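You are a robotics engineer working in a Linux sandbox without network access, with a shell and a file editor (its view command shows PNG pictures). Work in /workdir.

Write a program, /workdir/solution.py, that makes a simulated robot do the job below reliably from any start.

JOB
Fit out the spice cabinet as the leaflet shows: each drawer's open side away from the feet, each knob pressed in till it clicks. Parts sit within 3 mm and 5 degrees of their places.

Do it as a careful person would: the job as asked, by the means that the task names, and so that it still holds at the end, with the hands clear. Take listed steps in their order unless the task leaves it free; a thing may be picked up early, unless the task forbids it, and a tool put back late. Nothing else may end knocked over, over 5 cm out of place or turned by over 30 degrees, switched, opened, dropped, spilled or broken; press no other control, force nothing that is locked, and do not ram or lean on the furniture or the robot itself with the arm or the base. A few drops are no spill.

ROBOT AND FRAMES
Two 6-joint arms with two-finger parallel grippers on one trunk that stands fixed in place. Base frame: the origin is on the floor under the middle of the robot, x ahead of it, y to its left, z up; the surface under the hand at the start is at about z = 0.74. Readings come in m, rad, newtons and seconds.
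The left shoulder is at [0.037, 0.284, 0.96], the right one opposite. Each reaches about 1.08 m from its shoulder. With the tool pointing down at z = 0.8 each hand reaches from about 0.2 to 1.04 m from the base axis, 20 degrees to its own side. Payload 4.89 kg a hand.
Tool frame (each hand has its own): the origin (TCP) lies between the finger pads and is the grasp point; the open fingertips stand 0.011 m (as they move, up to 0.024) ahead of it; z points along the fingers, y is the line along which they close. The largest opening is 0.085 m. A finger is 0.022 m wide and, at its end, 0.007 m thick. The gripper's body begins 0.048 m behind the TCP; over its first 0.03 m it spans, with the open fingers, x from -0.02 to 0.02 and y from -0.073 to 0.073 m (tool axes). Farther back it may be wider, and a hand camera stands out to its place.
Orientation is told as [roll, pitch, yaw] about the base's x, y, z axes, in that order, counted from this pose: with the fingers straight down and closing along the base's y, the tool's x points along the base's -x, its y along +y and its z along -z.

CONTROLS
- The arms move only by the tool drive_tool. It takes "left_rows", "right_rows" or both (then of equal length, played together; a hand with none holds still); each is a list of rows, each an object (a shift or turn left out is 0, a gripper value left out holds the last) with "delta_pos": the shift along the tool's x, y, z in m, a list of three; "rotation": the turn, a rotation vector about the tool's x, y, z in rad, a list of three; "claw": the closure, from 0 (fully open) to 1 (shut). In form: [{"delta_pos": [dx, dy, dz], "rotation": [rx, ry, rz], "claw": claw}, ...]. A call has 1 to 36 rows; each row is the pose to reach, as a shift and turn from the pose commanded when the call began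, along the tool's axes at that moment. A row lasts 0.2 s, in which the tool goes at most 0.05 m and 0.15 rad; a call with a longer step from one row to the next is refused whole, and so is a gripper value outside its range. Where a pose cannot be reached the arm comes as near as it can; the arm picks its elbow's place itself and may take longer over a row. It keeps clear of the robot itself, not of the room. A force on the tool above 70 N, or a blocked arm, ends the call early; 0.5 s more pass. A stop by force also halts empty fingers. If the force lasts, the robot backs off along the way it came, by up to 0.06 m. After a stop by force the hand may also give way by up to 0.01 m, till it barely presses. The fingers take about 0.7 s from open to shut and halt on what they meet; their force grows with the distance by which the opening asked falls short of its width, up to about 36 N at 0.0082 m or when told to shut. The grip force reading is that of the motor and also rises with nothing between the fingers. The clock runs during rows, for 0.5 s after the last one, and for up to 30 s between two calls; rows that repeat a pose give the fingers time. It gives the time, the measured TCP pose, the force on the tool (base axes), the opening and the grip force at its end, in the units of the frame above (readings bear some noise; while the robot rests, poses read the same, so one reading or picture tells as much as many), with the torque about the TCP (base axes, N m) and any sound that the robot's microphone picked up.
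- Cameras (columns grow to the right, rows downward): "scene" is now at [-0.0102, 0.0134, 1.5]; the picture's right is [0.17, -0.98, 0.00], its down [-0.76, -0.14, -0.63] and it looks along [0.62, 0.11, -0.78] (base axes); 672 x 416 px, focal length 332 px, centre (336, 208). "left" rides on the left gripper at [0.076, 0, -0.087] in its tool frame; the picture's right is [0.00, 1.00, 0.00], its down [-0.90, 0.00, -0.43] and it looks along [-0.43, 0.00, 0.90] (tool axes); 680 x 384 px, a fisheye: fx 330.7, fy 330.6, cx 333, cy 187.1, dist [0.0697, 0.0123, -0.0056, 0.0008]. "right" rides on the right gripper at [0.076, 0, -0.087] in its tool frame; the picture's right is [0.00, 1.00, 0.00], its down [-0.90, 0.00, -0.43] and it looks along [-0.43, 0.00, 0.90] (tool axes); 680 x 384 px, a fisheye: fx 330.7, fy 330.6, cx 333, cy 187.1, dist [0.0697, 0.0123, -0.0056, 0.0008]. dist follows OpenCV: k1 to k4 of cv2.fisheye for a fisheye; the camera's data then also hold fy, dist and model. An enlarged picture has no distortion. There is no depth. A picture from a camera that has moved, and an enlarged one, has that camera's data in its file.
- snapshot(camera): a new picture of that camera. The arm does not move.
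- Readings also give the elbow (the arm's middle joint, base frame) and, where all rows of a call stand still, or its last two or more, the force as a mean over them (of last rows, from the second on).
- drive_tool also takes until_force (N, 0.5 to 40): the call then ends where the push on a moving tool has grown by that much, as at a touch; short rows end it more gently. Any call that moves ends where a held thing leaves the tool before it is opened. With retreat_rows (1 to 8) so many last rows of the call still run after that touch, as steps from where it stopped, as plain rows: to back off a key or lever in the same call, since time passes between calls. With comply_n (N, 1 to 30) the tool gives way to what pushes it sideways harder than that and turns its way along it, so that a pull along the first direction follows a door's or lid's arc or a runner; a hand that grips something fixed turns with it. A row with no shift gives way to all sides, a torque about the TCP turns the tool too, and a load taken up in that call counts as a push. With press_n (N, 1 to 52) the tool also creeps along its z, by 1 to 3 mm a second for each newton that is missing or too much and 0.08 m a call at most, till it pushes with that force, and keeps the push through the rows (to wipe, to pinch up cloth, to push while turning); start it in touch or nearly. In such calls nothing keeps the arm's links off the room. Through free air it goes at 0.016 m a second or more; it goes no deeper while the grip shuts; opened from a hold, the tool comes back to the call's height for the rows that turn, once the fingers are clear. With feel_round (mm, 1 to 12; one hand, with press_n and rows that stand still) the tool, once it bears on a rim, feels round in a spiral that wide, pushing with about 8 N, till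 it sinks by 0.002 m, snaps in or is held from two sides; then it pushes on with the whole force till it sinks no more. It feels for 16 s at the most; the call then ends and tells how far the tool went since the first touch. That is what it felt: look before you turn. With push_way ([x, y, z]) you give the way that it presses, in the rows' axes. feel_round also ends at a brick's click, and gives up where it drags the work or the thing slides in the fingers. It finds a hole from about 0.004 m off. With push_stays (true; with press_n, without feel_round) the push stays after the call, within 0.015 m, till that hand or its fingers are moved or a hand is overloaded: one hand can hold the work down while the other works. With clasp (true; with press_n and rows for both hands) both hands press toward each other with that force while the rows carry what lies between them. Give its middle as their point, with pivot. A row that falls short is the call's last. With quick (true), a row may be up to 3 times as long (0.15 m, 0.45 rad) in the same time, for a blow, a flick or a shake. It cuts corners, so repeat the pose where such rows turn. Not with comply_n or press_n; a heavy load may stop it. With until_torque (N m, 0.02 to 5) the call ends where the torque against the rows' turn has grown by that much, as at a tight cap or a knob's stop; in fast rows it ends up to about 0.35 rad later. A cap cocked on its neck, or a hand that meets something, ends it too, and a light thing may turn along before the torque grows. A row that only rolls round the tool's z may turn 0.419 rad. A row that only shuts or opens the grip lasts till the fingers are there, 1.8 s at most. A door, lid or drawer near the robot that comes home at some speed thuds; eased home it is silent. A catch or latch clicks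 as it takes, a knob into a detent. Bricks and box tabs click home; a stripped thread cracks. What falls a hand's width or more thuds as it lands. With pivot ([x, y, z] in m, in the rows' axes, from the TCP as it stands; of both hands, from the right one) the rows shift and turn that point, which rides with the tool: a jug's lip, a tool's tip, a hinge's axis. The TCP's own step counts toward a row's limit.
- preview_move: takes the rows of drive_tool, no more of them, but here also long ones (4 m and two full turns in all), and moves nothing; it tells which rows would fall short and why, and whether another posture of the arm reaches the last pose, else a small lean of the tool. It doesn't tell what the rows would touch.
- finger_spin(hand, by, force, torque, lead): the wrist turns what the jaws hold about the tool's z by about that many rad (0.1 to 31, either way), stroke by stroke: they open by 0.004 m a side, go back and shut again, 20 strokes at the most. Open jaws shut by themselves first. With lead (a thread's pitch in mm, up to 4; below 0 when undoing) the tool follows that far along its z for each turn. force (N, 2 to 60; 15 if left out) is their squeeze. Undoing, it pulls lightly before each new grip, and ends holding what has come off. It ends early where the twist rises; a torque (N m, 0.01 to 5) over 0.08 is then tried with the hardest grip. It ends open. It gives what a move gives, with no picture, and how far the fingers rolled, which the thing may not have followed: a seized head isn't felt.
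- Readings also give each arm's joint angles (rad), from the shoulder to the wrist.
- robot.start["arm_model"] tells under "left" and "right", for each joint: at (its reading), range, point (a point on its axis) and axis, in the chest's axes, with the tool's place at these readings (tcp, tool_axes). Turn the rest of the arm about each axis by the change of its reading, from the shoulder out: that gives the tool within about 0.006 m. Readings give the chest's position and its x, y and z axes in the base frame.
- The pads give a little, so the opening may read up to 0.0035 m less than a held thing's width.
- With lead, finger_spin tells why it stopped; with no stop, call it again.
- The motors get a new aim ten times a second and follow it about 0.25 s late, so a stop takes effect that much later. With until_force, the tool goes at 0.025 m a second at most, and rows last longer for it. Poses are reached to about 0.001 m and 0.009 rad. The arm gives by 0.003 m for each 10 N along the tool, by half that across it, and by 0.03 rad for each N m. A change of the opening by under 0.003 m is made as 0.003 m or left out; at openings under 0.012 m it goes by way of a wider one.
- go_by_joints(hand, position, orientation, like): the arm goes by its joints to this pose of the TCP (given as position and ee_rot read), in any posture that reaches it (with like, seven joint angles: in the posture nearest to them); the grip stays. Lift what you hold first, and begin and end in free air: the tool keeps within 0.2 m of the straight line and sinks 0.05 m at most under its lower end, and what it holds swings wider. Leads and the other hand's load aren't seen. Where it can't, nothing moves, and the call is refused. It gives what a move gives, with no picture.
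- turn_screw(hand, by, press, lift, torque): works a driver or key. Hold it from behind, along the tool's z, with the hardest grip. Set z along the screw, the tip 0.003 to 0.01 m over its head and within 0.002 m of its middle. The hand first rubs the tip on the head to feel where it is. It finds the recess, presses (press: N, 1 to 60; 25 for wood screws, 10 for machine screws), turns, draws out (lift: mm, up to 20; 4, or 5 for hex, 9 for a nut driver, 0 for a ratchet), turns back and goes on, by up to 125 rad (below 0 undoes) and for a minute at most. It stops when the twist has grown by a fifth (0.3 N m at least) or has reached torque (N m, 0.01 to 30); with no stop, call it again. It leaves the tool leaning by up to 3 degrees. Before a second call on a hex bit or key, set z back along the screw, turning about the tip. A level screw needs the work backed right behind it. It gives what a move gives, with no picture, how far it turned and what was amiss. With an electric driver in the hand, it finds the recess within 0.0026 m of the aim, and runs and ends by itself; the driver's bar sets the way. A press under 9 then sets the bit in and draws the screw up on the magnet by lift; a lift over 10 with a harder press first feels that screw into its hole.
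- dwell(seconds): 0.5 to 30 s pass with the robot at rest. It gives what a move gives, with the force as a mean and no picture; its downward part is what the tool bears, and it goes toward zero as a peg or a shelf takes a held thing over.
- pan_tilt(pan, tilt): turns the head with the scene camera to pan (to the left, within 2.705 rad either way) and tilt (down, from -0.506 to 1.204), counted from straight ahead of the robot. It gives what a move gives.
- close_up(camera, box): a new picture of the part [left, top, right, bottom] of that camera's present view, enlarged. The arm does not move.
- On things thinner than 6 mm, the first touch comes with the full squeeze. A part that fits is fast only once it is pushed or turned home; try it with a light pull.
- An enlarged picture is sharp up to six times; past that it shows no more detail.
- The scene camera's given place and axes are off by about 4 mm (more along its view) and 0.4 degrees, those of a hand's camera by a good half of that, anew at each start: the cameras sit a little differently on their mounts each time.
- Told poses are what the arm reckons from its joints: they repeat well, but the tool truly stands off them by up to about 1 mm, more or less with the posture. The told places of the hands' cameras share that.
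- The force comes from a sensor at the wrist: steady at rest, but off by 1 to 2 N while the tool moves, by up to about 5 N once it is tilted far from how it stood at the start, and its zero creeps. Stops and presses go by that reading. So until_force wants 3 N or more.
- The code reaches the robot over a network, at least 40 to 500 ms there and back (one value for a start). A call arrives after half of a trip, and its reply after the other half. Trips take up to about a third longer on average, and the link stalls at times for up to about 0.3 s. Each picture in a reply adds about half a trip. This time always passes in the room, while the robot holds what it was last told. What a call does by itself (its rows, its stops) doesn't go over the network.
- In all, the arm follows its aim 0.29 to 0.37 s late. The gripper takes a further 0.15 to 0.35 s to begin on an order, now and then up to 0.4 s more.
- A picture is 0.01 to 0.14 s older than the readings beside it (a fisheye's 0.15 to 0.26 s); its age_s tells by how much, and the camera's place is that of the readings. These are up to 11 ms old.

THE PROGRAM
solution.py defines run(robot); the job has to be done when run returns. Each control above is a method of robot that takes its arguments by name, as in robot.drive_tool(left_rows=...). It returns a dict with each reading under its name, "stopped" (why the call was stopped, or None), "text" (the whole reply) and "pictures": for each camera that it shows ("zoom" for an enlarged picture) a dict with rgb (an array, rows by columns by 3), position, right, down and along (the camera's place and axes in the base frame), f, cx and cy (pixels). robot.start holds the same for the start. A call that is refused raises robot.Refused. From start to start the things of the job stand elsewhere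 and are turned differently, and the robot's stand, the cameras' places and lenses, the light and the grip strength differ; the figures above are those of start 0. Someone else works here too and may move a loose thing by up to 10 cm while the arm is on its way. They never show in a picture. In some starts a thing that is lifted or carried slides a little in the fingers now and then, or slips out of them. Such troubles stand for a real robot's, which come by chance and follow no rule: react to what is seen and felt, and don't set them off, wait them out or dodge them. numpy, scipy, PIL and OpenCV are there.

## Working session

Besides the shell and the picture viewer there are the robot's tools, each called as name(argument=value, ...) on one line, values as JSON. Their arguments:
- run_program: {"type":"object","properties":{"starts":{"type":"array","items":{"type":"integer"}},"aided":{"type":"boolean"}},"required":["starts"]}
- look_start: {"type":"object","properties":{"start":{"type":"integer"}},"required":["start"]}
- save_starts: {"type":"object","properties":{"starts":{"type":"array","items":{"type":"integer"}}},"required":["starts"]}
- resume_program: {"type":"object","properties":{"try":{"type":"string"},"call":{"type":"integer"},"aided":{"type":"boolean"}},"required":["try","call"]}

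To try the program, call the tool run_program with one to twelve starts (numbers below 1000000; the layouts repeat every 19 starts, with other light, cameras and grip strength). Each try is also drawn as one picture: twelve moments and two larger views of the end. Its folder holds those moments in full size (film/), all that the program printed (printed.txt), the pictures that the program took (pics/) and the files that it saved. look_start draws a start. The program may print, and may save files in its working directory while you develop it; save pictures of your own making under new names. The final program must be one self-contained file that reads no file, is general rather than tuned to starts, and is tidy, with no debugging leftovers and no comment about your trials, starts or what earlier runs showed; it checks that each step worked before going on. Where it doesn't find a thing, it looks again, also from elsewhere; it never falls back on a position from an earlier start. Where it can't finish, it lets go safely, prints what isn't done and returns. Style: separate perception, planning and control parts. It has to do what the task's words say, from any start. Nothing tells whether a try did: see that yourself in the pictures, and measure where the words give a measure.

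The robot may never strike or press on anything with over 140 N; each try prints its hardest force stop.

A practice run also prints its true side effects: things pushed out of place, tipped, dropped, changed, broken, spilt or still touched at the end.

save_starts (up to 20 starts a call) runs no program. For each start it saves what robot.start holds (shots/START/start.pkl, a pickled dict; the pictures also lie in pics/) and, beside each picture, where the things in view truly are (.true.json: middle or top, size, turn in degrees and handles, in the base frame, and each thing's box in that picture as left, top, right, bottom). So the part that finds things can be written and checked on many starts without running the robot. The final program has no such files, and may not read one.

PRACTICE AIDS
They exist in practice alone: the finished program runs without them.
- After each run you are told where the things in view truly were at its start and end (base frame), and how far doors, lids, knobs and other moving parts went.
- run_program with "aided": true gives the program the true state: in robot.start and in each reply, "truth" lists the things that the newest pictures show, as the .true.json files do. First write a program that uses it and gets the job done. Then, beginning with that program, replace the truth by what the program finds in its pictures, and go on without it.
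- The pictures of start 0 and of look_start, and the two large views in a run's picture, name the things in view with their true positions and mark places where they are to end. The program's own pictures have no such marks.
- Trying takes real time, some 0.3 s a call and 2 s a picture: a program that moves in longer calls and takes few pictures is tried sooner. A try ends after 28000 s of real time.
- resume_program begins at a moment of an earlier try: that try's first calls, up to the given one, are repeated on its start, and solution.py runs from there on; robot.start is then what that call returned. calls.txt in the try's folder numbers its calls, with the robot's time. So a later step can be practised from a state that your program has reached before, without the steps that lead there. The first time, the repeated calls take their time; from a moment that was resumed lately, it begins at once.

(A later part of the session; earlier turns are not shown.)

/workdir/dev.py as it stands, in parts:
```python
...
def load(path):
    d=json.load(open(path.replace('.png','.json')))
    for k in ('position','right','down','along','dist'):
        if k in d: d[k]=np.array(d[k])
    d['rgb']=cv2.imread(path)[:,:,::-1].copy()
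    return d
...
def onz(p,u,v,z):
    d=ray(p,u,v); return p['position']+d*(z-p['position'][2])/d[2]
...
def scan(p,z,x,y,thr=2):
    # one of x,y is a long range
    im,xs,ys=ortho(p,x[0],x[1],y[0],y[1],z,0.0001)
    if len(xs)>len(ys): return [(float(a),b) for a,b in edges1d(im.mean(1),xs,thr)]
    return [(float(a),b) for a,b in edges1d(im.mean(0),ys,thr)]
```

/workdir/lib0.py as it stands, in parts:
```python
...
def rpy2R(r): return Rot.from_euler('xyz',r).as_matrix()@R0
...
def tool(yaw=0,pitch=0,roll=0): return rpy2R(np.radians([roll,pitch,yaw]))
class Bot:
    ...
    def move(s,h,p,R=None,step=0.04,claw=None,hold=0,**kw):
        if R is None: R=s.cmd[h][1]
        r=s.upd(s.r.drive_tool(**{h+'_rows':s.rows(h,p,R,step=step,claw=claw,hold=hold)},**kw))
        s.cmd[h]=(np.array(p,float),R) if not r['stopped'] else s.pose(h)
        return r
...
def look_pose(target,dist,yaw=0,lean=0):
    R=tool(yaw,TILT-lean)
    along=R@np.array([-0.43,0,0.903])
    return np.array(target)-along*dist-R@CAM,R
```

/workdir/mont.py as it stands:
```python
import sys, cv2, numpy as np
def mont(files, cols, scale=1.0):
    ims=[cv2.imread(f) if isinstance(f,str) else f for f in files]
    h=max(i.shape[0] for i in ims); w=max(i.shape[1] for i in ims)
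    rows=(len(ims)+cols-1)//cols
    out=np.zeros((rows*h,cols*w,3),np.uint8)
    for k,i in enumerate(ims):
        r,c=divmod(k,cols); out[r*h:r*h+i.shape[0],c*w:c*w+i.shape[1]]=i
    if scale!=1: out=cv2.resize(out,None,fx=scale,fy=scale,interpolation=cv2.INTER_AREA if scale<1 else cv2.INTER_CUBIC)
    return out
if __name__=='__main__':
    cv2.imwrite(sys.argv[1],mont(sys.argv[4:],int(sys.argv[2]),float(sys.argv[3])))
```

View /workdir/tmp/a.png

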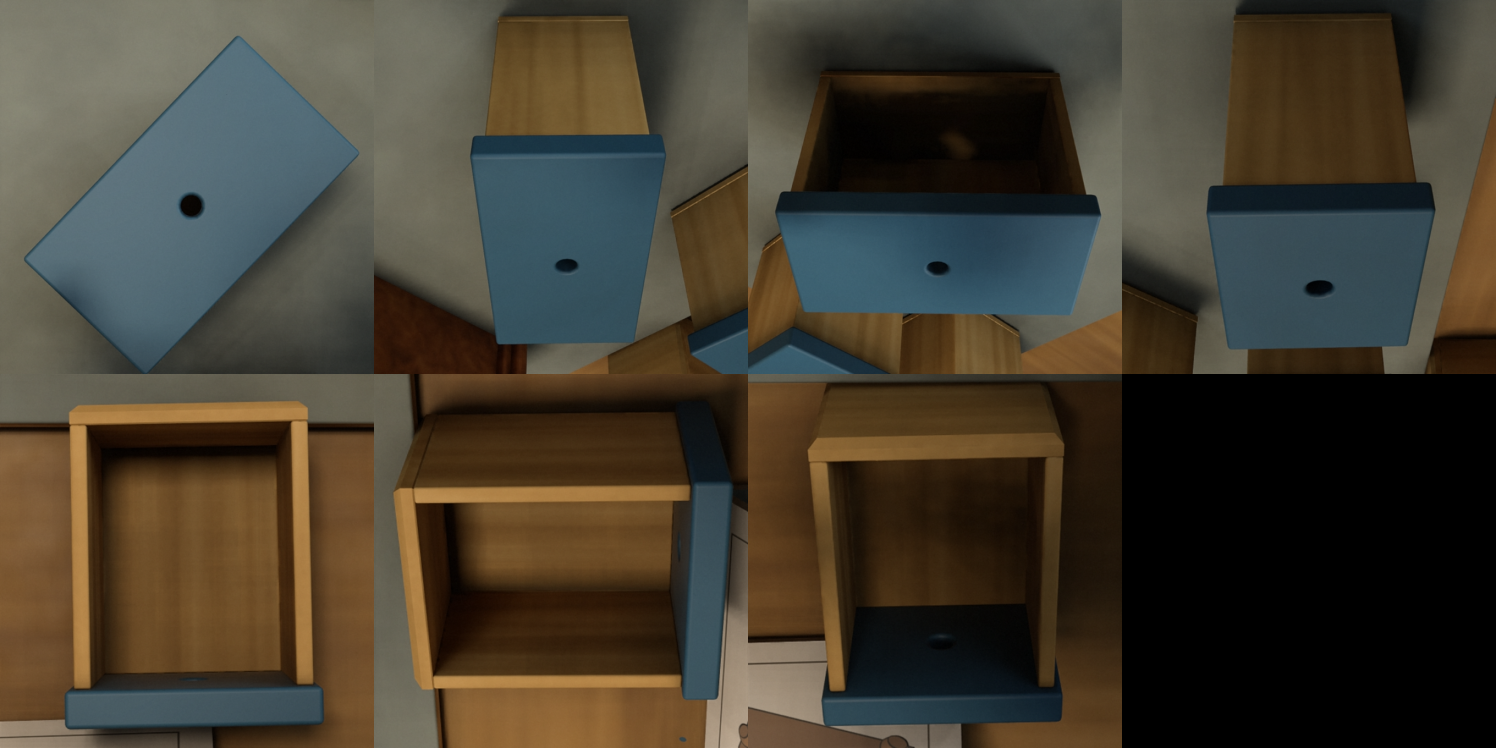

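View /workdir/tmp/b.png

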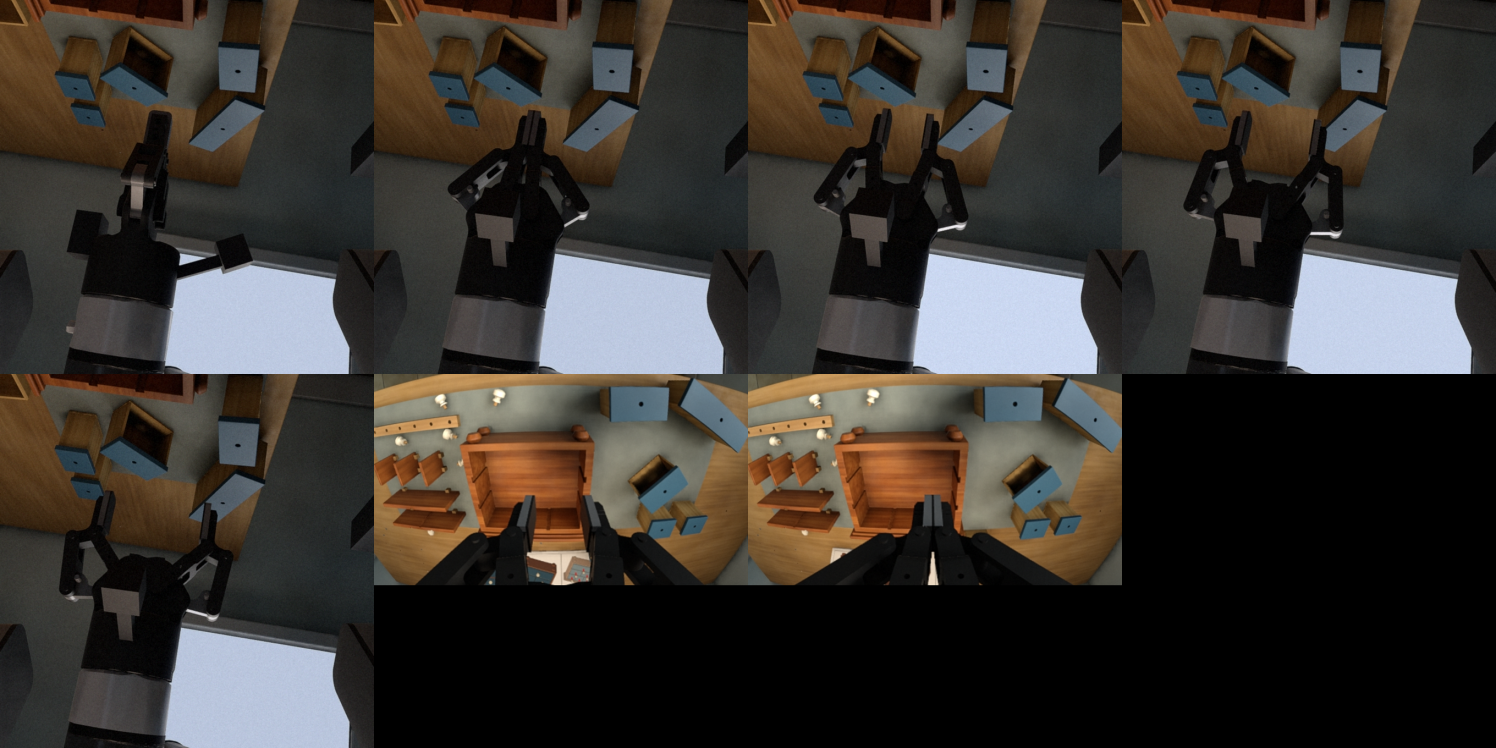

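```bash
cd /workdir; cat > fit0.py <<'EOF'
from dev import *
import pickle
from lib0 import rpy2R, Rot
from scipy.optimize import least_squares
class V:
    def __init__(s,l):
        p=l['pic']; s.rgb=p['rgb']; s.hand=l['hand']; s.Rt=rpy2R(l['last'][s.hand+'_ee_rot']); s.pt=np.array(l['last'][s.hand+'_position'])
        A=np.stack([p['right'],p['down'],p['along']],1); u,_,vt=np.linalg.svd(A); s.A=u@vt; s.p=np.array(p['position'])
        s.f,s.c=p['f'],np.array([p['cx'],p['cy']])-0.5
        s.img=cv2.GaussianBlur(np.log(s.rgb.astype('f4')+15),(0,0),0.8)
    def cam(s,m):
        return s.p+s.Rt@m[:3], Rot.from_rotvec(s.Rt@m[3:6]).as_matrix()@s.A
    def proj(s,P,m):
        p,A=s.cam(m); q=(P-p)@A
        k=1+(m[6] if len(m)>6 else 0)
        return s.c+k*s.f*q[:,:2]/q[:,2:],q[:,2]
def finger_hide(v,P,m):
    p,_=v.cam(m)
    o=(p-v.pt)@v.Rt; d=(P-p)@v.Rt
    hid=np.zeros(len(P),bool)
    for lo,hi in(([-0.014,0.039,-0.1],[0.014,0.075,0.014]),([-0.014,-0.075,-0.1],[0.014,-0.039,0.014])):
        t1=(np.array(lo)-o)/d; t2=(np.array(hi)-o)/d
        hid|=np.minimum(t1,t2).max(1)<np.maximum(t1,t2).min(1)
    return hid
def search(v,P,T,m,reach):
    uv,z=v.proj(P,m); t=v.proj(P+T*1e-4,m)[0]-uv; t/=np.linalg.norm(t,axis=1)[:,None]
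    n=np.stack([-t[:,1],t[:,0]],1)
    r=max(3,reach*v.f/np.median(z)); s=np.arange(-r,r+.01,0.5)
    prof=0
    for a in(-3,-1.5,0,1.5,3):
        g=(uv[:,None]+n[:,None]*s[None,:,None]+t[:,None]*a).astype('f4')
        prof=prof+cv2.remap(v.img,g[...,0],g[...,1],cv2.INTER_CUBIC,borderMode=cv2.BORDER_REPLICATE)/5
    G=np.linalg.norm(np.gradient(prof,axis=1),axis=2)*2
    W=G*np.exp(-0.5*(s/r)**2); W[:,0]=W[:,-1]=0
    pk=(G>=np.roll(G,1,1))&(G>np.roll(G,-1,1)); W*=pk
    i=W.argmax(1).clip(1,len(s)-2); k=np.arange(len(P))
    a,b,c=G[k,i-1],G[k,i],G[k,i+1]
    off=s[i]+0.5*np.clip(0.5*(a-c)/np.minimum(a-2*b+c,-1e-9),-1,1)
    h,w=v.img.shape[:2]
    ok=(W[k,i]>0.02)&(uv>r+3).all(1)&(uv[:,0]<w-r-3)&(uv[:,1]<h-r-3)&~finger_hide(v,P,m)
    return uv+n*off[:,None],n,ok
def sample(segs,n=None,step=0.004):
    P=[];T=[];I=[]
    for j,(a,b) in enumerate(segs):
        a=np.array(a,float);b=np.array(b,float);L=np.linalg.norm(b-a)
        k=n[j] if n is not None else max(2,int(L/step))
        f=(np.arange(k)+.5)/k
        P.append(a+f[:,None]*(b-a));T.append(np.tile((b-a)/L,(k,1)));I+= [j]*k
    return np.concatenate(P),np.concatenate(T),np.array(I)
EOF
cat > fit1.py <<'EOF'
from fit0 import *
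import sys
L=pickle.load(open('runs/005_start0/log.pkl','rb'))
Vs=[V(l) for l in L if l['tag']=='carcass']
names='x y z yaw hw_out hw_in x_out x_in g1 g2 gw gd t1 tw td zf'.split()
g0=np.array([0.582,0.05,0.827,0,0.1048,0.0925,0.0905,0.0785,-0.028,0.028,0.0056,0.004,0.032,0.0036,0.003,0.757])
def segs(g):
    x,y,z,yaw,wo,wi,xo,xi,g1,g2,gw,gd,t1,tw,td,zf=g
    S=[]
    for s in(-1,1):
        S+=[((-xo,s*wo,0),(xo,s*wo,0))]
        for a,b in((-xi,g1-gw),(g1+gw,g2-gw),(g2+gw,xi)): S+=[((a+.002,s*wi,0),(b-.002,s*wi,0))]
        for gg in(g1,g2):
            S+=[((gg-gw*.6,s*(wi+gd),0),(gg+gw*.6,s*(wi+gd),0))]
            for e in(-1,1): S+=[((gg+e*gw,s*(wi+.001),0),(gg+e*gw,s*(wi+gd-.001),0))]
        S+=[((xi,s*(t1+tw+.002),0),(xi,s*(wi-.002),0))]
        S+=[((xi+td,s*(t1-tw*.5),0),(xi+td,s*(t1+tw*.5),0))]
        for e in(-1,1): S+=[((xi+.001,s*t1+e*tw,0),(xi+td-.001,s*t1+e*tw,0))]
    S+=[((-xo,-wo,0),(-xo,wo,0)),((-xi,-wi,0),(-xi,wi,0)),((xi,-t1+tw+.002,0),(xi,t1-tw-.002,0))]
    return S
N=[max(2,int(np.linalg.norm(np.subtract(*s))/0.004)) for s in segs(g0)]
def world(g):
    P,T,I=sample(segs(g),N); R=Rot.from_rotvec([0,0,g[3]]).as_matrix()
    return P@R.T+g[:3],T@R.T,I
q=np.r_[g0,np.zeros(14)]
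def mount(q,v): return q[16:23] if v.hand=='left' else q[23:30]
for reach in(0.005,0.004,0.003,0.002,0.0015,0.001,0.001):
    P,T,I=world(q[:16]); M=[search(v,P,T,mount(q,v),reach) for v in Vs]
    free=np.ones(30,bool); free[15]=False
    if reach>0.0025: free[4:16]=False; free[[22,29]]=False
    def res(x,split=False):
        qq=q.copy(); qq[free]=x; P=world(qq[:16])[0]; out=[]
        for v,(e,n,ok) in zip(Vs,M):
            uv,z=v.proj(P,mount(qq,v)); out.append((((uv-e)*n).sum(1)*z/v.f*1000)*ok)
        return out if split else np.concatenate(out)
    r=least_squares(res,q[free],loss='cauchy',f_scale=reach*200,x_scale=1e-3,max_nfev=15); q[free]=r.x
    print(reach,np.median(np.abs(r.fun[r.fun!=0])))
print({n:round(float(a)*1000,2) for n,a in zip(names,q)})
print(np.round(q[16:].reshape(2,7)*1000,2))
print([round(float(np.median(np.abs(o[o!=0]))),2) for o in res(r.x,True)])
np.save('tmp/q0.npy',q)
# per view in-plane shift
P,T,I=world(q[:16])
for v,(e,n,ok) in zip(Vs,M):
    def rr(d):
        uv,z=v.proj(P+[d[0],d[1],d[2]]+np.cross([0,0,d[3]],P-q[:3]),mount(q,v)); return (((uv-e)*n).sum(1)*z/v.f*1000)[ok]
    r=least_squares(rr,np.zeros(4),loss='cauchy',f_scale=0.2,x_scale=1e-3); print(v.hand,np.round(r.x*1000,2),round(float(np.median(np.abs(r.fun))),2))
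EOF
python3 fit1.py
```

```text
0.005 0.35520117358424447
0.004 0.4078923348982343
0.003 0.38354762335605663
0.002 0.2942970754679945
0.0015 0.23004109226837693
0.001 0.21512688273504527
0.001 0.21039979228485745
{'x': 580.54, 'y': 49.8, 'z': 825.28, 'yaw': 2.27, 'hw_out': 106.23, 'hw_in': 93.49, 'x_out': 91.17, 'x_in': 79.35, 'g1': -28.09, 'g2': 28.1, 'gw': 5.51, 'gd': 3.96, 't1': 32.05, 'tw': 3.44, 'td': 2.92, 'zf': 757.0}
[[  2.42  -0.67  -4.65   1.04   3.47   0.49  -3.23]
 [ -7.38   1.79   2.96   0.57  13.08   3.28 -12.44]]
[0.21, 0.15, 0.27, 0.14, 0.13, 0.1, 0.19, 0.27, 0.11, 0.13, 0.17, 0.14, 0.07, 0.49, 0.28, 0.31, 0.5, 0.31, 0.43, 0.26, 0.39, 0.65, 0.47, 0.6, 0.23, 0.14]
left [ 0.29 -0.07  0.19  0.26] 0.07
left [ 0.17 -0.13 -0.19 -0.23] 0.13
left [-0.25  0.07  0.12  0.3 ] 0.1
left [ 0.05 -0.24  0.08 -0.62] 0.09
left [ 0.18 -0.21  0.33  0.01] 0.06
left [ 0.06 -0.08  0.11 -0.32] 0.08
left [-0.21  0.08  0.08 -0.03] 0.1
left [ 0.31  0.06 -0.11  0.09] 0.09
left [ 0.07  0.12 -0.06 -0.05] 0.07
left [ 0.12 -0.02 -0.06 -0.16] 0.08
left [0.26 0.1  0.19 0.13] 0.1
left [-0.13  0.04  0.08  0.04] 0.1
left [ 0.04 -0.1   0.17 -0.16] 0.07
right [-0.67 -0.07 -0.11 -0.5 ] 0.12
right [-0.32  0.16 -0.23 -0.26] 0.18
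right [-0.19 -0.06  0.49  0.45] 0.14
right [-0.44  0.57 -0.58 -1.9 ] 0.13
right [ 0.1   0.53 -0.57  1.16] 0.14
right [-0.28  0.36 -0.95 -2.42] 0.26
right [ 0.29  0.79 -0.91 -0.52] 0.16
right [-1.29  0.08  0.09 -0.11] 0.16
right [-0.67 -0.7  -0.77 -0.47] 0.13
right [-0.41 -0.22  0.59  0.13] 0.15
right [-0.1  -0.48 -1.24  2.42] 0.16
right [-0.32 -0.15  0.01  0.12] 0.16
right [-0.02 -0.14 -0.36 -1.23] 0.1
```

```bash
cd /workdir; cat > fit2.py <<'EOF'
exec(open('fit1.py').read().split("for reach in")[0])
allV=Vs
q=np.load('tmp/q0.npy'); q[16:]=0
for hand in('left','right'):
  for usef in (0,1):
    Vs=[v for v in allV if v.hand==hand]
    o=16 if hand=='left' else 23
    q[16:]=0
    for reach in(0.006,0.005,0.004,0.003,0.002,0.0015,0.001,0.001,0.001):
        P,T,I=world(q[:16]); M=[search(v,P,T,mount(q,v),reach) for v in Vs]
        free=np.zeros(30,bool); free[:4]=True; free[o:o+6]=True
        if reach<0.0025: free[4:15]=True; free[o+6]=usef
        def res(x,split=False):
            qq=q.copy(); qq[free]=x; P=world(qq[:16])[0]; out=[]
            for v,(e,n,ok) in zip(Vs,M):
                uv,z=v.proj(P,mount(qq,v)); out.append((((uv-e)*n).sum(1)*z/v.f*1000)*ok)
            return out if split else np.concatenate(out)
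        r=least_squares(res,q[free],loss='cauchy',f_scale=reach*200,x_scale=1e-3,max_nfev=15); q[free]=r.x
    print(hand,usef,np.median(np.abs(r.fun[r.fun!=0])))
    print({n:round(float(a)*1000,2) for n,a in zip(names,q)})
    print(np.round(q[o:o+7]*1000,2))
    print([round(float(np.median(np.abs(o[o!=0]))),2) for o in res(r.x,True)])
    np.save(f'tmp/q_{hand}{usef}.npy',q)
ims=[]
for v,(e,n,ok) in list(zip(Vs,M))[:12:2]:
    im=v.rgb[:,:,::-1].copy()
    for u in v.proj(P,mount(q,v))[0][ok]: cv2.circle(im,tuple(np.round(u).astype(int)),1,(0,255,0),-1)
    ims.append(im)
cv2.imwrite('tmp/a.png',mont(ims,3,0.7))
EOF
python3 fit2.py
```

```text
left 0 0.14471864027037173
{'x': 580.69, 'y': 49.78, 'z': 825.48, 'yaw': 1.47, 'hw_out': 105.67, 'hw_in': 92.98, 'x_out': 90.71, 'x_in': 78.95, 'g1': -27.92, 'g2': 27.94, 'gw': 5.45, 'gd': 3.95, 't1': 31.88, 'tw': 3.4, 'td': 2.92, 'zf': 757.0}
[ 2.05 -0.62 -4.38  0.87  3.95  1.24  0.  ]
[0.23, 0.16, 0.21, 0.13, 0.09, 0.1, 0.22, 0.21, 0.11, 0.08, 0.14, 0.2, 0.06]
left 1 0.14146538833534072
{'x': 580.62, 'y': 49.78, 'z': 825.62, 'yaw': 1.96, 'hw_out': 106.5, 'hw_in': 93.7, 'x_out': 91.41, 'x_in': 79.56, 'g1': -28.15, 'g2': 28.15, 'gw': 5.49, 'gd': 3.98, 't1': 32.13, 'tw': 3.42, 'td': 2.95, 'zf': 757.0}
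[ 2.13 -0.63 -4.69  1.07  4.17  0.81 -7.16]
[0.21, 0.17, 0.23, 0.12, 0.09, 0.1, 0.22, 0.2, 0.1, 0.08, 0.14, 0.2, 0.06]
right 0 0.14126944704559663
{'x': 579.05, 'y': 49.8, 'z': 824.92, 'yaw': 0.5, 'hw_out': 105.53, 'hw_in': 92.83, 'x_out': 90.6, 'x_in': 78.9, 'g1': -27.9, 'g2': 27.92, 'gw': 5.43, 'gd': 3.95, 't1': 31.88, 'tw': 3.38, 'td': 2.96, 'zf': 757.0}
[-3.31  1.98  2.93  0.57  2.93  4.83  0.  ]
[0.09, 0.14, 0.27, 0.16, 0.13, 0.14, 0.17, 0.15, 0.11, 0.08, 0.11, 0.32, 0.1]
right 1 0.14108441882709338
{'x': 579.02, 'y': 49.81, 'z': 825.02, 'yaw': 0.11, 'hw_out': 105.84, 'hw_in': 93.11, 'x_out': 90.86, 'x_in': 79.13, 'g1': -27.99, 'g2': 27.99, 'gw': 5.45, 'gd': 3.96, 't1': 31.98, 'tw': 3.38, 'td': 2.97, 'zf': 757.0}
[-3.28  1.98  2.77  0.42  3.07  5.17 -2.76]
[0.09, 0.15, 0.27, 0.16, 0.13, 0.15, 0.17, 0.15, 0.1, 0.08, 0.1, 0.33, 0.09]
```

View /workdir/tmp/a.png

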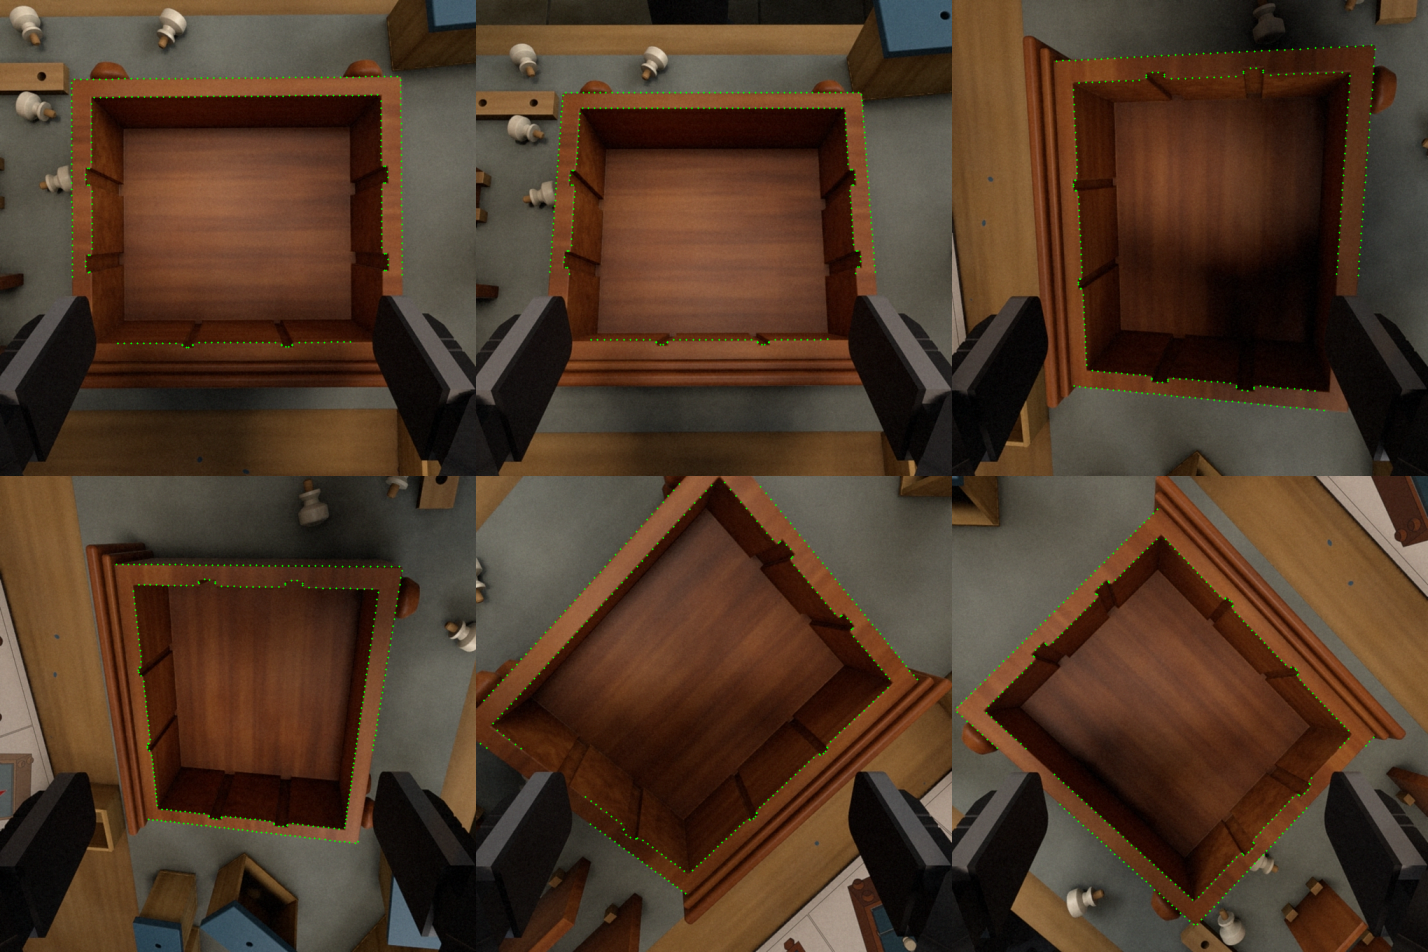

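```bash
cd /workdir; mkdir -p src; cat > src/a_geometry.py <<'EOF'
"""Fit out the spice cabinet: shelves, partitions, drawers and knobs, in the leaflet's order.

The file has five parts: geometry and part models, perception, planning, control, and the job.
Poses are 4 x 4 matrices; lengths are in metres unless they are multiplied by MM.
"""
import itertools

import cv2
import numpy as np
from scipy.spatial.transform import Rotation

# ======================================================================================
# Geometry
# ======================================================================================

MM = 0.001
DEG = np.pi / 180
UP = np.array([0.0, 0.0, 1.0])
HANDS = ("left", "right")


def pose(position=(0, 0, 0), axes=None):
    matrix = np.eye(4)
    matrix[:3, 3] = position
    if axes is not None:
        matrix[:3, :3] = axes
    return matrix


def shift(x=0.0, y=0.0, z=0.0):
    return pose((x, y, z))


def turn(x=0.0, y=0.0, z=0.0):
    """A pose that only turns, by a rotation vector."""
    return pose(axes=Rotation.from_rotvec([x, y, z]).as_matrix())


def inverse(frame):
    return np.linalg.inv(frame)


def apply(frame, points):
    """Points of a frame in its parent's coordinates; frames may be stacked."""
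    points = np.asarray(points, float)
    if frame.ndim == 2:
        return points @ frame[:3, :3].T + frame[:3, 3]
    return points @ np.swapaxes(frame[:, :3, :3], 1, 2) + frame[:, None, :3, 3]


def unit(vectors):
    vectors = np.asarray(vectors, float)
    return vectors / np.maximum(np.linalg.norm(vectors, axis=-1, keepdims=True), 1e-12)


def rotation_vector(axes):
    return Rotation.from_matrix(axes[:3, :3]).as_rotvec()


def nudged(frame, step, about=None):
    """The frame shifted by step[:3] and turned by step[3:] about a point (its origin)."""
    about = frame[:3, 3] if about is None else about
    return pose(about + step[:3]) @ turn(*step[3:]) @ pose(-about) @ frame


def difference(first, second):
    """Distance and angle between two poses."""
    return (np.linalg.norm(first[:3, 3] - second[:3, 3]),
            np.linalg.norm(rotation_vector(first @ inverse(second))))


def heading(frame):
    return np.arctan2(frame[1, 0], frame[0, 0])


def tilt(frame):
    """Angle between a frame's z and the vertical."""
    return np.arccos(np.clip(frame[2, 2], -1, 1))


def swing(start, end):
    """Rotation vector of the shortest turn from one unit vector to another."""
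    axis = np.cross(start, end)
    if np.linalg.norm(axis) < 1e-9:
        axis = np.cross(start, np.eye(3)[np.argmin(np.abs(start))])
    return unit(axis) * np.arccos(np.clip(start @ end, -1, 1))


def frame_along(position, z_axis):
    """Some frame at a position with the given z axis."""
    return pose(position) @ turn(*swing(UP, unit(z_axis)))


def box(x, y, z):
    """Low and high corner of a box from its three spans in millimetres."""
    return np.sort(np.array([x, y, z], float), axis=1).T * MM


def box_corners(corners):
    return np.array(list(itertools.product(*corners.T)))


def box_distance(points, boxes):
    """Signed distance of points from the nearest of some boxes, all in one frame."""
    nearest = np.inf
    for low, high in boxes:
        beyond = np.maximum(low - points, points - high)
        outside = np.sqrt(np.square(np.maximum(beyond, 0)).sum(-1))
        nearest = np.minimum(nearest, outside + np.minimum(beyond.max(-1), 0))
    return nearest


def sight_blocked(eye, points, boxes):
    """Whether a box lies between the eye and each point, all in one frame."""
    ray = points - eye
    ray = np.where(np.abs(ray) < 1e-12, 1e-12, ray)
    blocked = np.zeros(ray.shape[:-1], bool)
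    for low, high in boxes:
        first, second = (low - eye) / ray, (high - eye) / ray
        enters = np.minimum(first, second).max(-1)
        leaves = np.maximum(first, second).min(-1)
        blocked |= (enters < leaves) & (enters < 1) & (leaves > 0)
    return blocked
EOF
cat > meas1.py <<'EOF'
from fit0 import *
exec(open('src/a_geometry.py').read())
L=pickle.load(open('runs/005_start0/log.pkl','rb'))
Vs=[V(l) for l in L if l['tag']=='drawer']
m=np.load('tmp/q_left0.npy')[16:23]
def boxes(g,W):
    fw,fh,ft,bw,bl,bh,D,wt,bt=g; fw+=W; bw+=W
    return [box((-fh,fh),(-fw,fw),(-ft,0)),box((-bl,bh),(-bw,-bw+wt),(-D,-ft)),box((-bl,bh),(bw-wt,bw),(-D,-ft)),box((-bl,-bl+wt),(-bw,bw),(-D,-ft)),box((-bl,bh),(-bw,bw),(-D,-D+bt))]
def segs(g,W):
    fw,fh,ft,bw,bl,bh,D,wt,bt=g; fw+=W; bw+=W; S=[]
    for z in(0,-ft):
        for s in(-1,1): S+=[((s*fh,-fw+2,z),(s*fh,fw-2,z)),((-fh+2,s*fw,z),(fh-2,s*fw,z))]
    for s in(-1,1):
        S+=[((-bl,s*bw,-ft-2),(-bl,s*bw,-D+5)),((bh,s*bw,-ft-2),(bh,s*bw,-D+5)),((bh,s*(bw-wt),-ft-2),(bh,s*(bw-wt),-D+6))]
        S+=[((-bl+3,s*(bw-2),-D),(bh-3,s*(bw-2),-D))]
    S+=[((bh,-bw+5,-D+bt),(bh,bw-5,-D+bt)),((bh-2,-bw+5,-D),(bh-2,bw-5,-D))]
    return np.array(S)*MM
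g=np.array([30.5,25.5,8,28,22,22,77,4,4.])
objs=[(16,shift(.577,.299,.826)@turn(z=226*DEG),[0,1,2]),(0,shift(.675,.418,.826),[3]),(0,shift(.773,.214,.764)@turn(y=87*DEG)@turn(z=np.pi)@shift(z=.0385),[4,5,6])]
N=[[max(2,int(np.linalg.norm(a-b)/0.003)) for a,b in segs(g,W)] for W,_,_ in objs]
q=np.r_[g*MM,np.zeros(18)]
def world(q,k):
    P,T,I=sample(segs(q[:9]/MM,objs[k][0]),N[k]); F=nudged(objs[k][1],q[9+6*k:15+6*k]); return apply(F,P),T@F[:3,:3].T,P,F
for reach in(.004,.003,.002,.0015,.001,.001,.0008):
    M=[]
    for k,(W,_,vs) in enumerate(objs):
        Pw,Tw,P,F=world(q,k)
        for i in vs:
            e,n,ok=search(Vs[i],Pw,Tw,m,reach); eye=apply(inverse(F),Vs[i].cam(m)[0])
            bx=[b+np.array([[1],[-1]])*0.0003 for b in boxes(q[:9]/MM,W)]; bx[4][0,2]+=.002; bx[1][0,2]+=.002; bx[2][0,2]+=.002; bx[3][0,2]+=.002
            M.append((k,i,e,n,ok&~sight_blocked(eye,P,bx)))
    free=np.ones(27,bool); free[:9]=reach<0.0025
    def res(x):
        qq=q.copy(); qq[free]=x; out=[]
        for k,i,e,n,ok in M:
            uv,z=Vs[i].proj(world(qq,k)[0],m); out.append((((uv-e)*n).sum(1)*z/Vs[i].f*1000)[ok])
        return np.concatenate(out)
    r=least_squares(res,q[free],loss='cauchy',f_scale=reach*200,x_scale=1e-3,max_nfev=15); q[free]=r.x
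print(np.median(abs(r.fun)),dict(zip('fw fh ft bw bl bh D wt bt'.split(),np.round(q[:9]*1000,2).tolist())))
for k in range(3): print(np.round(world(q,k)[3][:3,3],4))
ims=[]
for k,i,e,n,ok in M:
    im=Vs[i].rgb[:,:,::-1].copy()
    for u in Vs[i].proj(world(q,k)[0],m)[0][ok]: cv2.circle(im,tuple(np.round(u).astype(int)),1,(0,255,0),-1)
    ims.append(im)
cv2.imwrite('tmp/a.png',mont([ims[1],ims[5]],2,1))
EOF
python3 meas1.py
```

```text
0.07850025403419983 {'fw': 29.77, 'fh': 25.08, 'ft': 8.72, 'bw': 28.15, 'bl': 22.2, 'bh': 22.38, 'D': 76.73, 'wt': 3.89, 'bt': 5.12}
[0.5778 0.2988 0.827 ]
[0.6762 0.4172 0.8265]
[0.8126 0.2147 0.7664]
```

View /workdir/tmp/a.png

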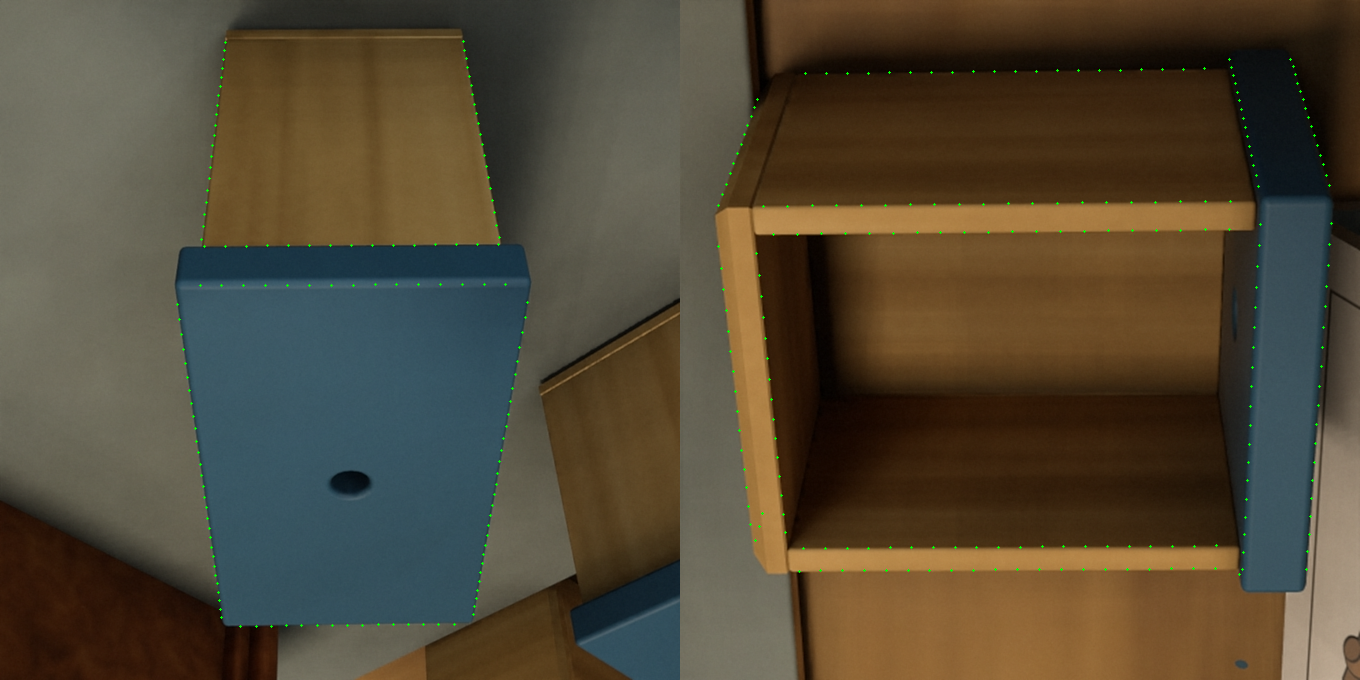

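```bash
cd /workdir; cat > meas2.py <<'EOF'
from dev import *
from lib0 import *
from scipy.optimize import least_squares
m=np.load('tmp/q_right0.npy')[23:30]
def corr(p,Rt,m):
    p=dict(p); R=Rot.from_rotvec(Rt@m[3:6]).as_matrix(); p['position']=p['position']+Rt@m[:3]
    for k in('right','down','along'): p[k]=R@p[k]
    p['cx']-=.5;p['cy']-=.5
    return p
p=corr(load('runs/004_start0/pics/031_zoom.png'),tool(0,TILT),m)
a=onz(p,186,353,0.759); b=onz(p,495,293,0.760); print(a,b)
u=(b-a)/np.linalg.norm(b-a); v=np.cross([0,0,1],u); v/=np.linalg.norm(v)
S=np.arange(-0.002,0.034,0.00005); Rr=np.arange(-0.013,0.013,0.00005)
P=a+S[None,:,None]*u+Rr[:,None,None]*v-p['position']; z=P@p['along']
im=cv2.remap(p['rgb'],(p['cx']+p['f']*(P@p['right'])/z).astype('f4'),(p['cy']+p['f']*(P@p['down'])/z).astype('f4'),cv2.INTER_CUBIC)
red=cv2.GaussianBlur(im[:,:,0].astype('f4'),(0,0),2)
g=np.gradient(red,axis=0)
for i in range(40,700,10):
    lo=np.argmax(g[:260,i]); hi=260+np.argmin(g[260:,i]); print(round(S[i]*1000,1),round((Rr[hi]-Rr[lo])*500,2),round((Rr[hi]+Rr[lo])*500,2),end=' | ')
im=np.ascontiguousarray(np.clip(im[:,:,::-1]*1.5,0,255).astype('u1'))
for k in range(0,34,1): cv2.line(im,(40+20*k,0),(40+20*k,30 if k%5==0 else 12),(0,255,0),1); cv2.line(im,(40+20*k,255),(40+20*k,265),(0,255,0),1)
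cv2.imwrite('tmp/a.png',im)
p=corr(load('runs/004_start0/pics/033_zoom.png'),tool(0,TILT),m)
print()
for z in(0.759,0.761): print([np.round(onz(p,u,v,z),4) for u,v in((103,312),(568,312),(300,198),(300,426),(65,312),(142,312))])
p=corr(load('runs/004_start0/pics/028_zoom.png'),tool(0,TILT),m)
print(scan(p,0.818,(0.535,0.555),(-0.232,-0.218)),scan(p,0.818,(0.515,0.575),(-0.226,-0.224)))
print([np.round(onz(p,u,v,0.759),4) for u,v in((352,246),(379,285),(352,372),(379,410),(42,592),(80,621))])
p=corr(load('runs/004_start0/pics/021_zoom.png'),tool(0,TILT),m)
print(scan(p,0.819,(0.675,0.695),(-0.25,-0.235)),scan(p,0.819,(0.6875,0.689),(-0.27,-0.18)),scan(p,0.819,(0.675,0.695),(-0.226,-0.224)))
print([np.round(onz(p,u,v,0.759),4) for u,v in((43,281),(82,305),(594,281),(633,305))],onz(p,300,519,0.749))
EOF
python3 meas2.py
cat > body.py <<'EOF'
def run(robot):
    b=Bot(robot)
    sh=np.array([t for t in robot.start['truth'] if t['name']=='one-groove shelf'][0]['centre'])
    o=np.array([sh[0]-0.045,sh[1]+0.275,0.0])
    log=[]
    def shot(tag,h,bx,hand=None):
        r=robot.close_up(camera=h,box=bx) if bx else robot.snapshot(camera=h)
        pic=list(r['pictures'].values())[0]
        log.append(dict(tag=tag,hand=h,pic=pic,last={k:v for k,v in b.last.items() if k not in('pictures','text','arm_model')}))
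    def go(h,t,d,yaw=0,lean=0):
        p,R=look_pose(t,d,yaw,lean)
        r=b.move(h,p,R,hold=1)
        if r['stopped']: print(r['stopped'])
        b.cmd[h]=b.pose(h)
        return r
    t=max([t for t in robot.start['truth'] if t['name']=='small spice drawer'],key=lambda t:t['centre'][0]-0.01*t['centre'][1])['centre']
    b.move('right',[0.45,-0.5,1.1],tool())
    b.move('left',[t[0]-0.1,t[1]+0.1,1.1],tool())
    go('left',t,0.3,-90,35); shot('awk','left',[243,97,423,277])
    pickle.dump(log,open('log.pkl','wb'))
EOF
cat lib0.py body.py > solution.py
```

```text
[ 0.54803708 -0.10897676  0.759     ] [ 0.5422101  -0.07905375  0.76      ]
-0.0 1.25 0.45 | 0.5 2.17 -0.03 | 1.0 2.55 0.05 | 1.5 2.77 -0.13 | 2.0 2.7 -0.0 | 2.5 2.75 -0.1 | 3.0 2.82 -0.13 | 3.5 2.8 0.05 | 4.0 2.8 -0.0 | 4.5 2.8 0.05 | 5.0 2.7 0.1 | 5.5 2.8 0.2 | 6.0 2.8 0.15 | 6.5 2.9 0.2 | 7.0 2.97 0.27 | 7.5 2.95 0.3 | 8.0 5.1 2.8 | 8.5 5.15 2.85 | 9.0 7.55 0.45 | 9.5 7.55 0.5 | 10.0 7.37 0.37 | 10.5 7.15 0.2 | 11.0 6.82 0.17 | 11.5 6.4 0.2 | 12.0 5.85 0.3 | 12.5 5.45 0.35 | 13.0 5.05 0.55 | 13.5 4.92 0.82 | 14.0 5.05 0.9 | 14.5 5.15 0.95 | 15.0 5.27 0.97 | 15.5 5.4 1.0 | 16.0 5.82 1.32 | 16.5 6.35 1.75 | 17.0 7.27 1.92 | 17.5 8.05 1.95 | 18.0 8.9 2.1 | 18.5 9.5 2.05 | 19.0 9.92 1.77 | 19.5 10.35 1.4 | 20.0 10.47 1.27 | 20.5 10.52 1.32 | 21.0 10.52 1.37 | 21.5 10.5 1.35 | 22.0 10.5 1.4 | 22.5 10.5 1.45 | 23.0 10.5 1.5 | 23.5 10.47 1.52 | 24.0 10.5 1.55 | 24.5 10.5 1.6 | 25.0 10.5 1.65 | 25.5 10.45 1.65 | 26.0 10.32 1.57 | 26.5 10.2 1.45 | 27.0 9.87 1.17 | 27.5 9.42 0.92 | 28.0 8.72 0.57 | 28.5 7.75 0.55 | 29.0 6.52 0.82 | 29.5 5.47 0.87 | 30.0 4.37 1.27 | 30.5 1.62 -0.23 | 31.0 5.52 -1.53 | 31.5 10.22 -2.13 | 32.0 4.57 -3.23 | 32.5 3.25 0.45 | 
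[array([ 0.459 , -0.1526,  0.759 ]), array([ 0.459 , -0.1074,  0.759 ]), array([ 0.4479, -0.1335,  0.759 ]), array([ 0.4701, -0.1335,  0.759 ]), array([ 0.459 , -0.1563,  0.759 ]), array([ 0.459 , -0.1488,  0.759 ])]
[array([ 0.459 , -0.1524,  0.761 ]), array([ 0.459 , -0.1076,  0.761 ]), array([ 0.448 , -0.1334,  0.761 ]), array([ 0.47  , -0.1334,  0.761 ]), array([ 0.459, -0.156,  0.761]), array([ 0.459 , -0.1486,  0.761 ])]
[(536.12, 5), (553.26, 2), (553.63, 4)] [(518.89, 14), (519.94, 12), (542.57, 2), (551.78, 2), (553.03, 2), (568.71, 15), (569.75, 14)]
[array([ 0.5233, -0.2212,  0.759 ]), array([ 0.5332, -0.2143,  0.759 ]), array([ 0.5554, -0.2212,  0.759 ]), array([ 0.565 , -0.2143,  0.759 ]), array([ 0.6115, -0.3002,  0.759 ]), array([ 0.6189, -0.2905,  0.759 ])]
[(679.51, 9), (680.06, 7), (689.48, 14)] [(-269.59, 2), (-261.01, 5), (-260.23, 14), (-258.43, 2), (-253.42, 13), (-241.97, 2), (-220.48, 2), (-204.5, 2), (-198.19, 2), (-197.05, 3), (-196.36, 23), (-191.63, 2), (-189.58, 11), (-189.1, 12), (-184.14, 2)] [(682.5, 7), (683.11, 8), (688.71, 8), (689.43, 13), (692.71, 3)]
[array([ 0.6718, -0.3   ,  0.759 ]), array([ 0.6779, -0.2901,  0.759 ]), array([ 0.6718, -0.1597,  0.759 ]), array([ 0.6779, -0.1498,  0.759 ])] [ 0.73407862 -0.23488164  0.749     ]
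```

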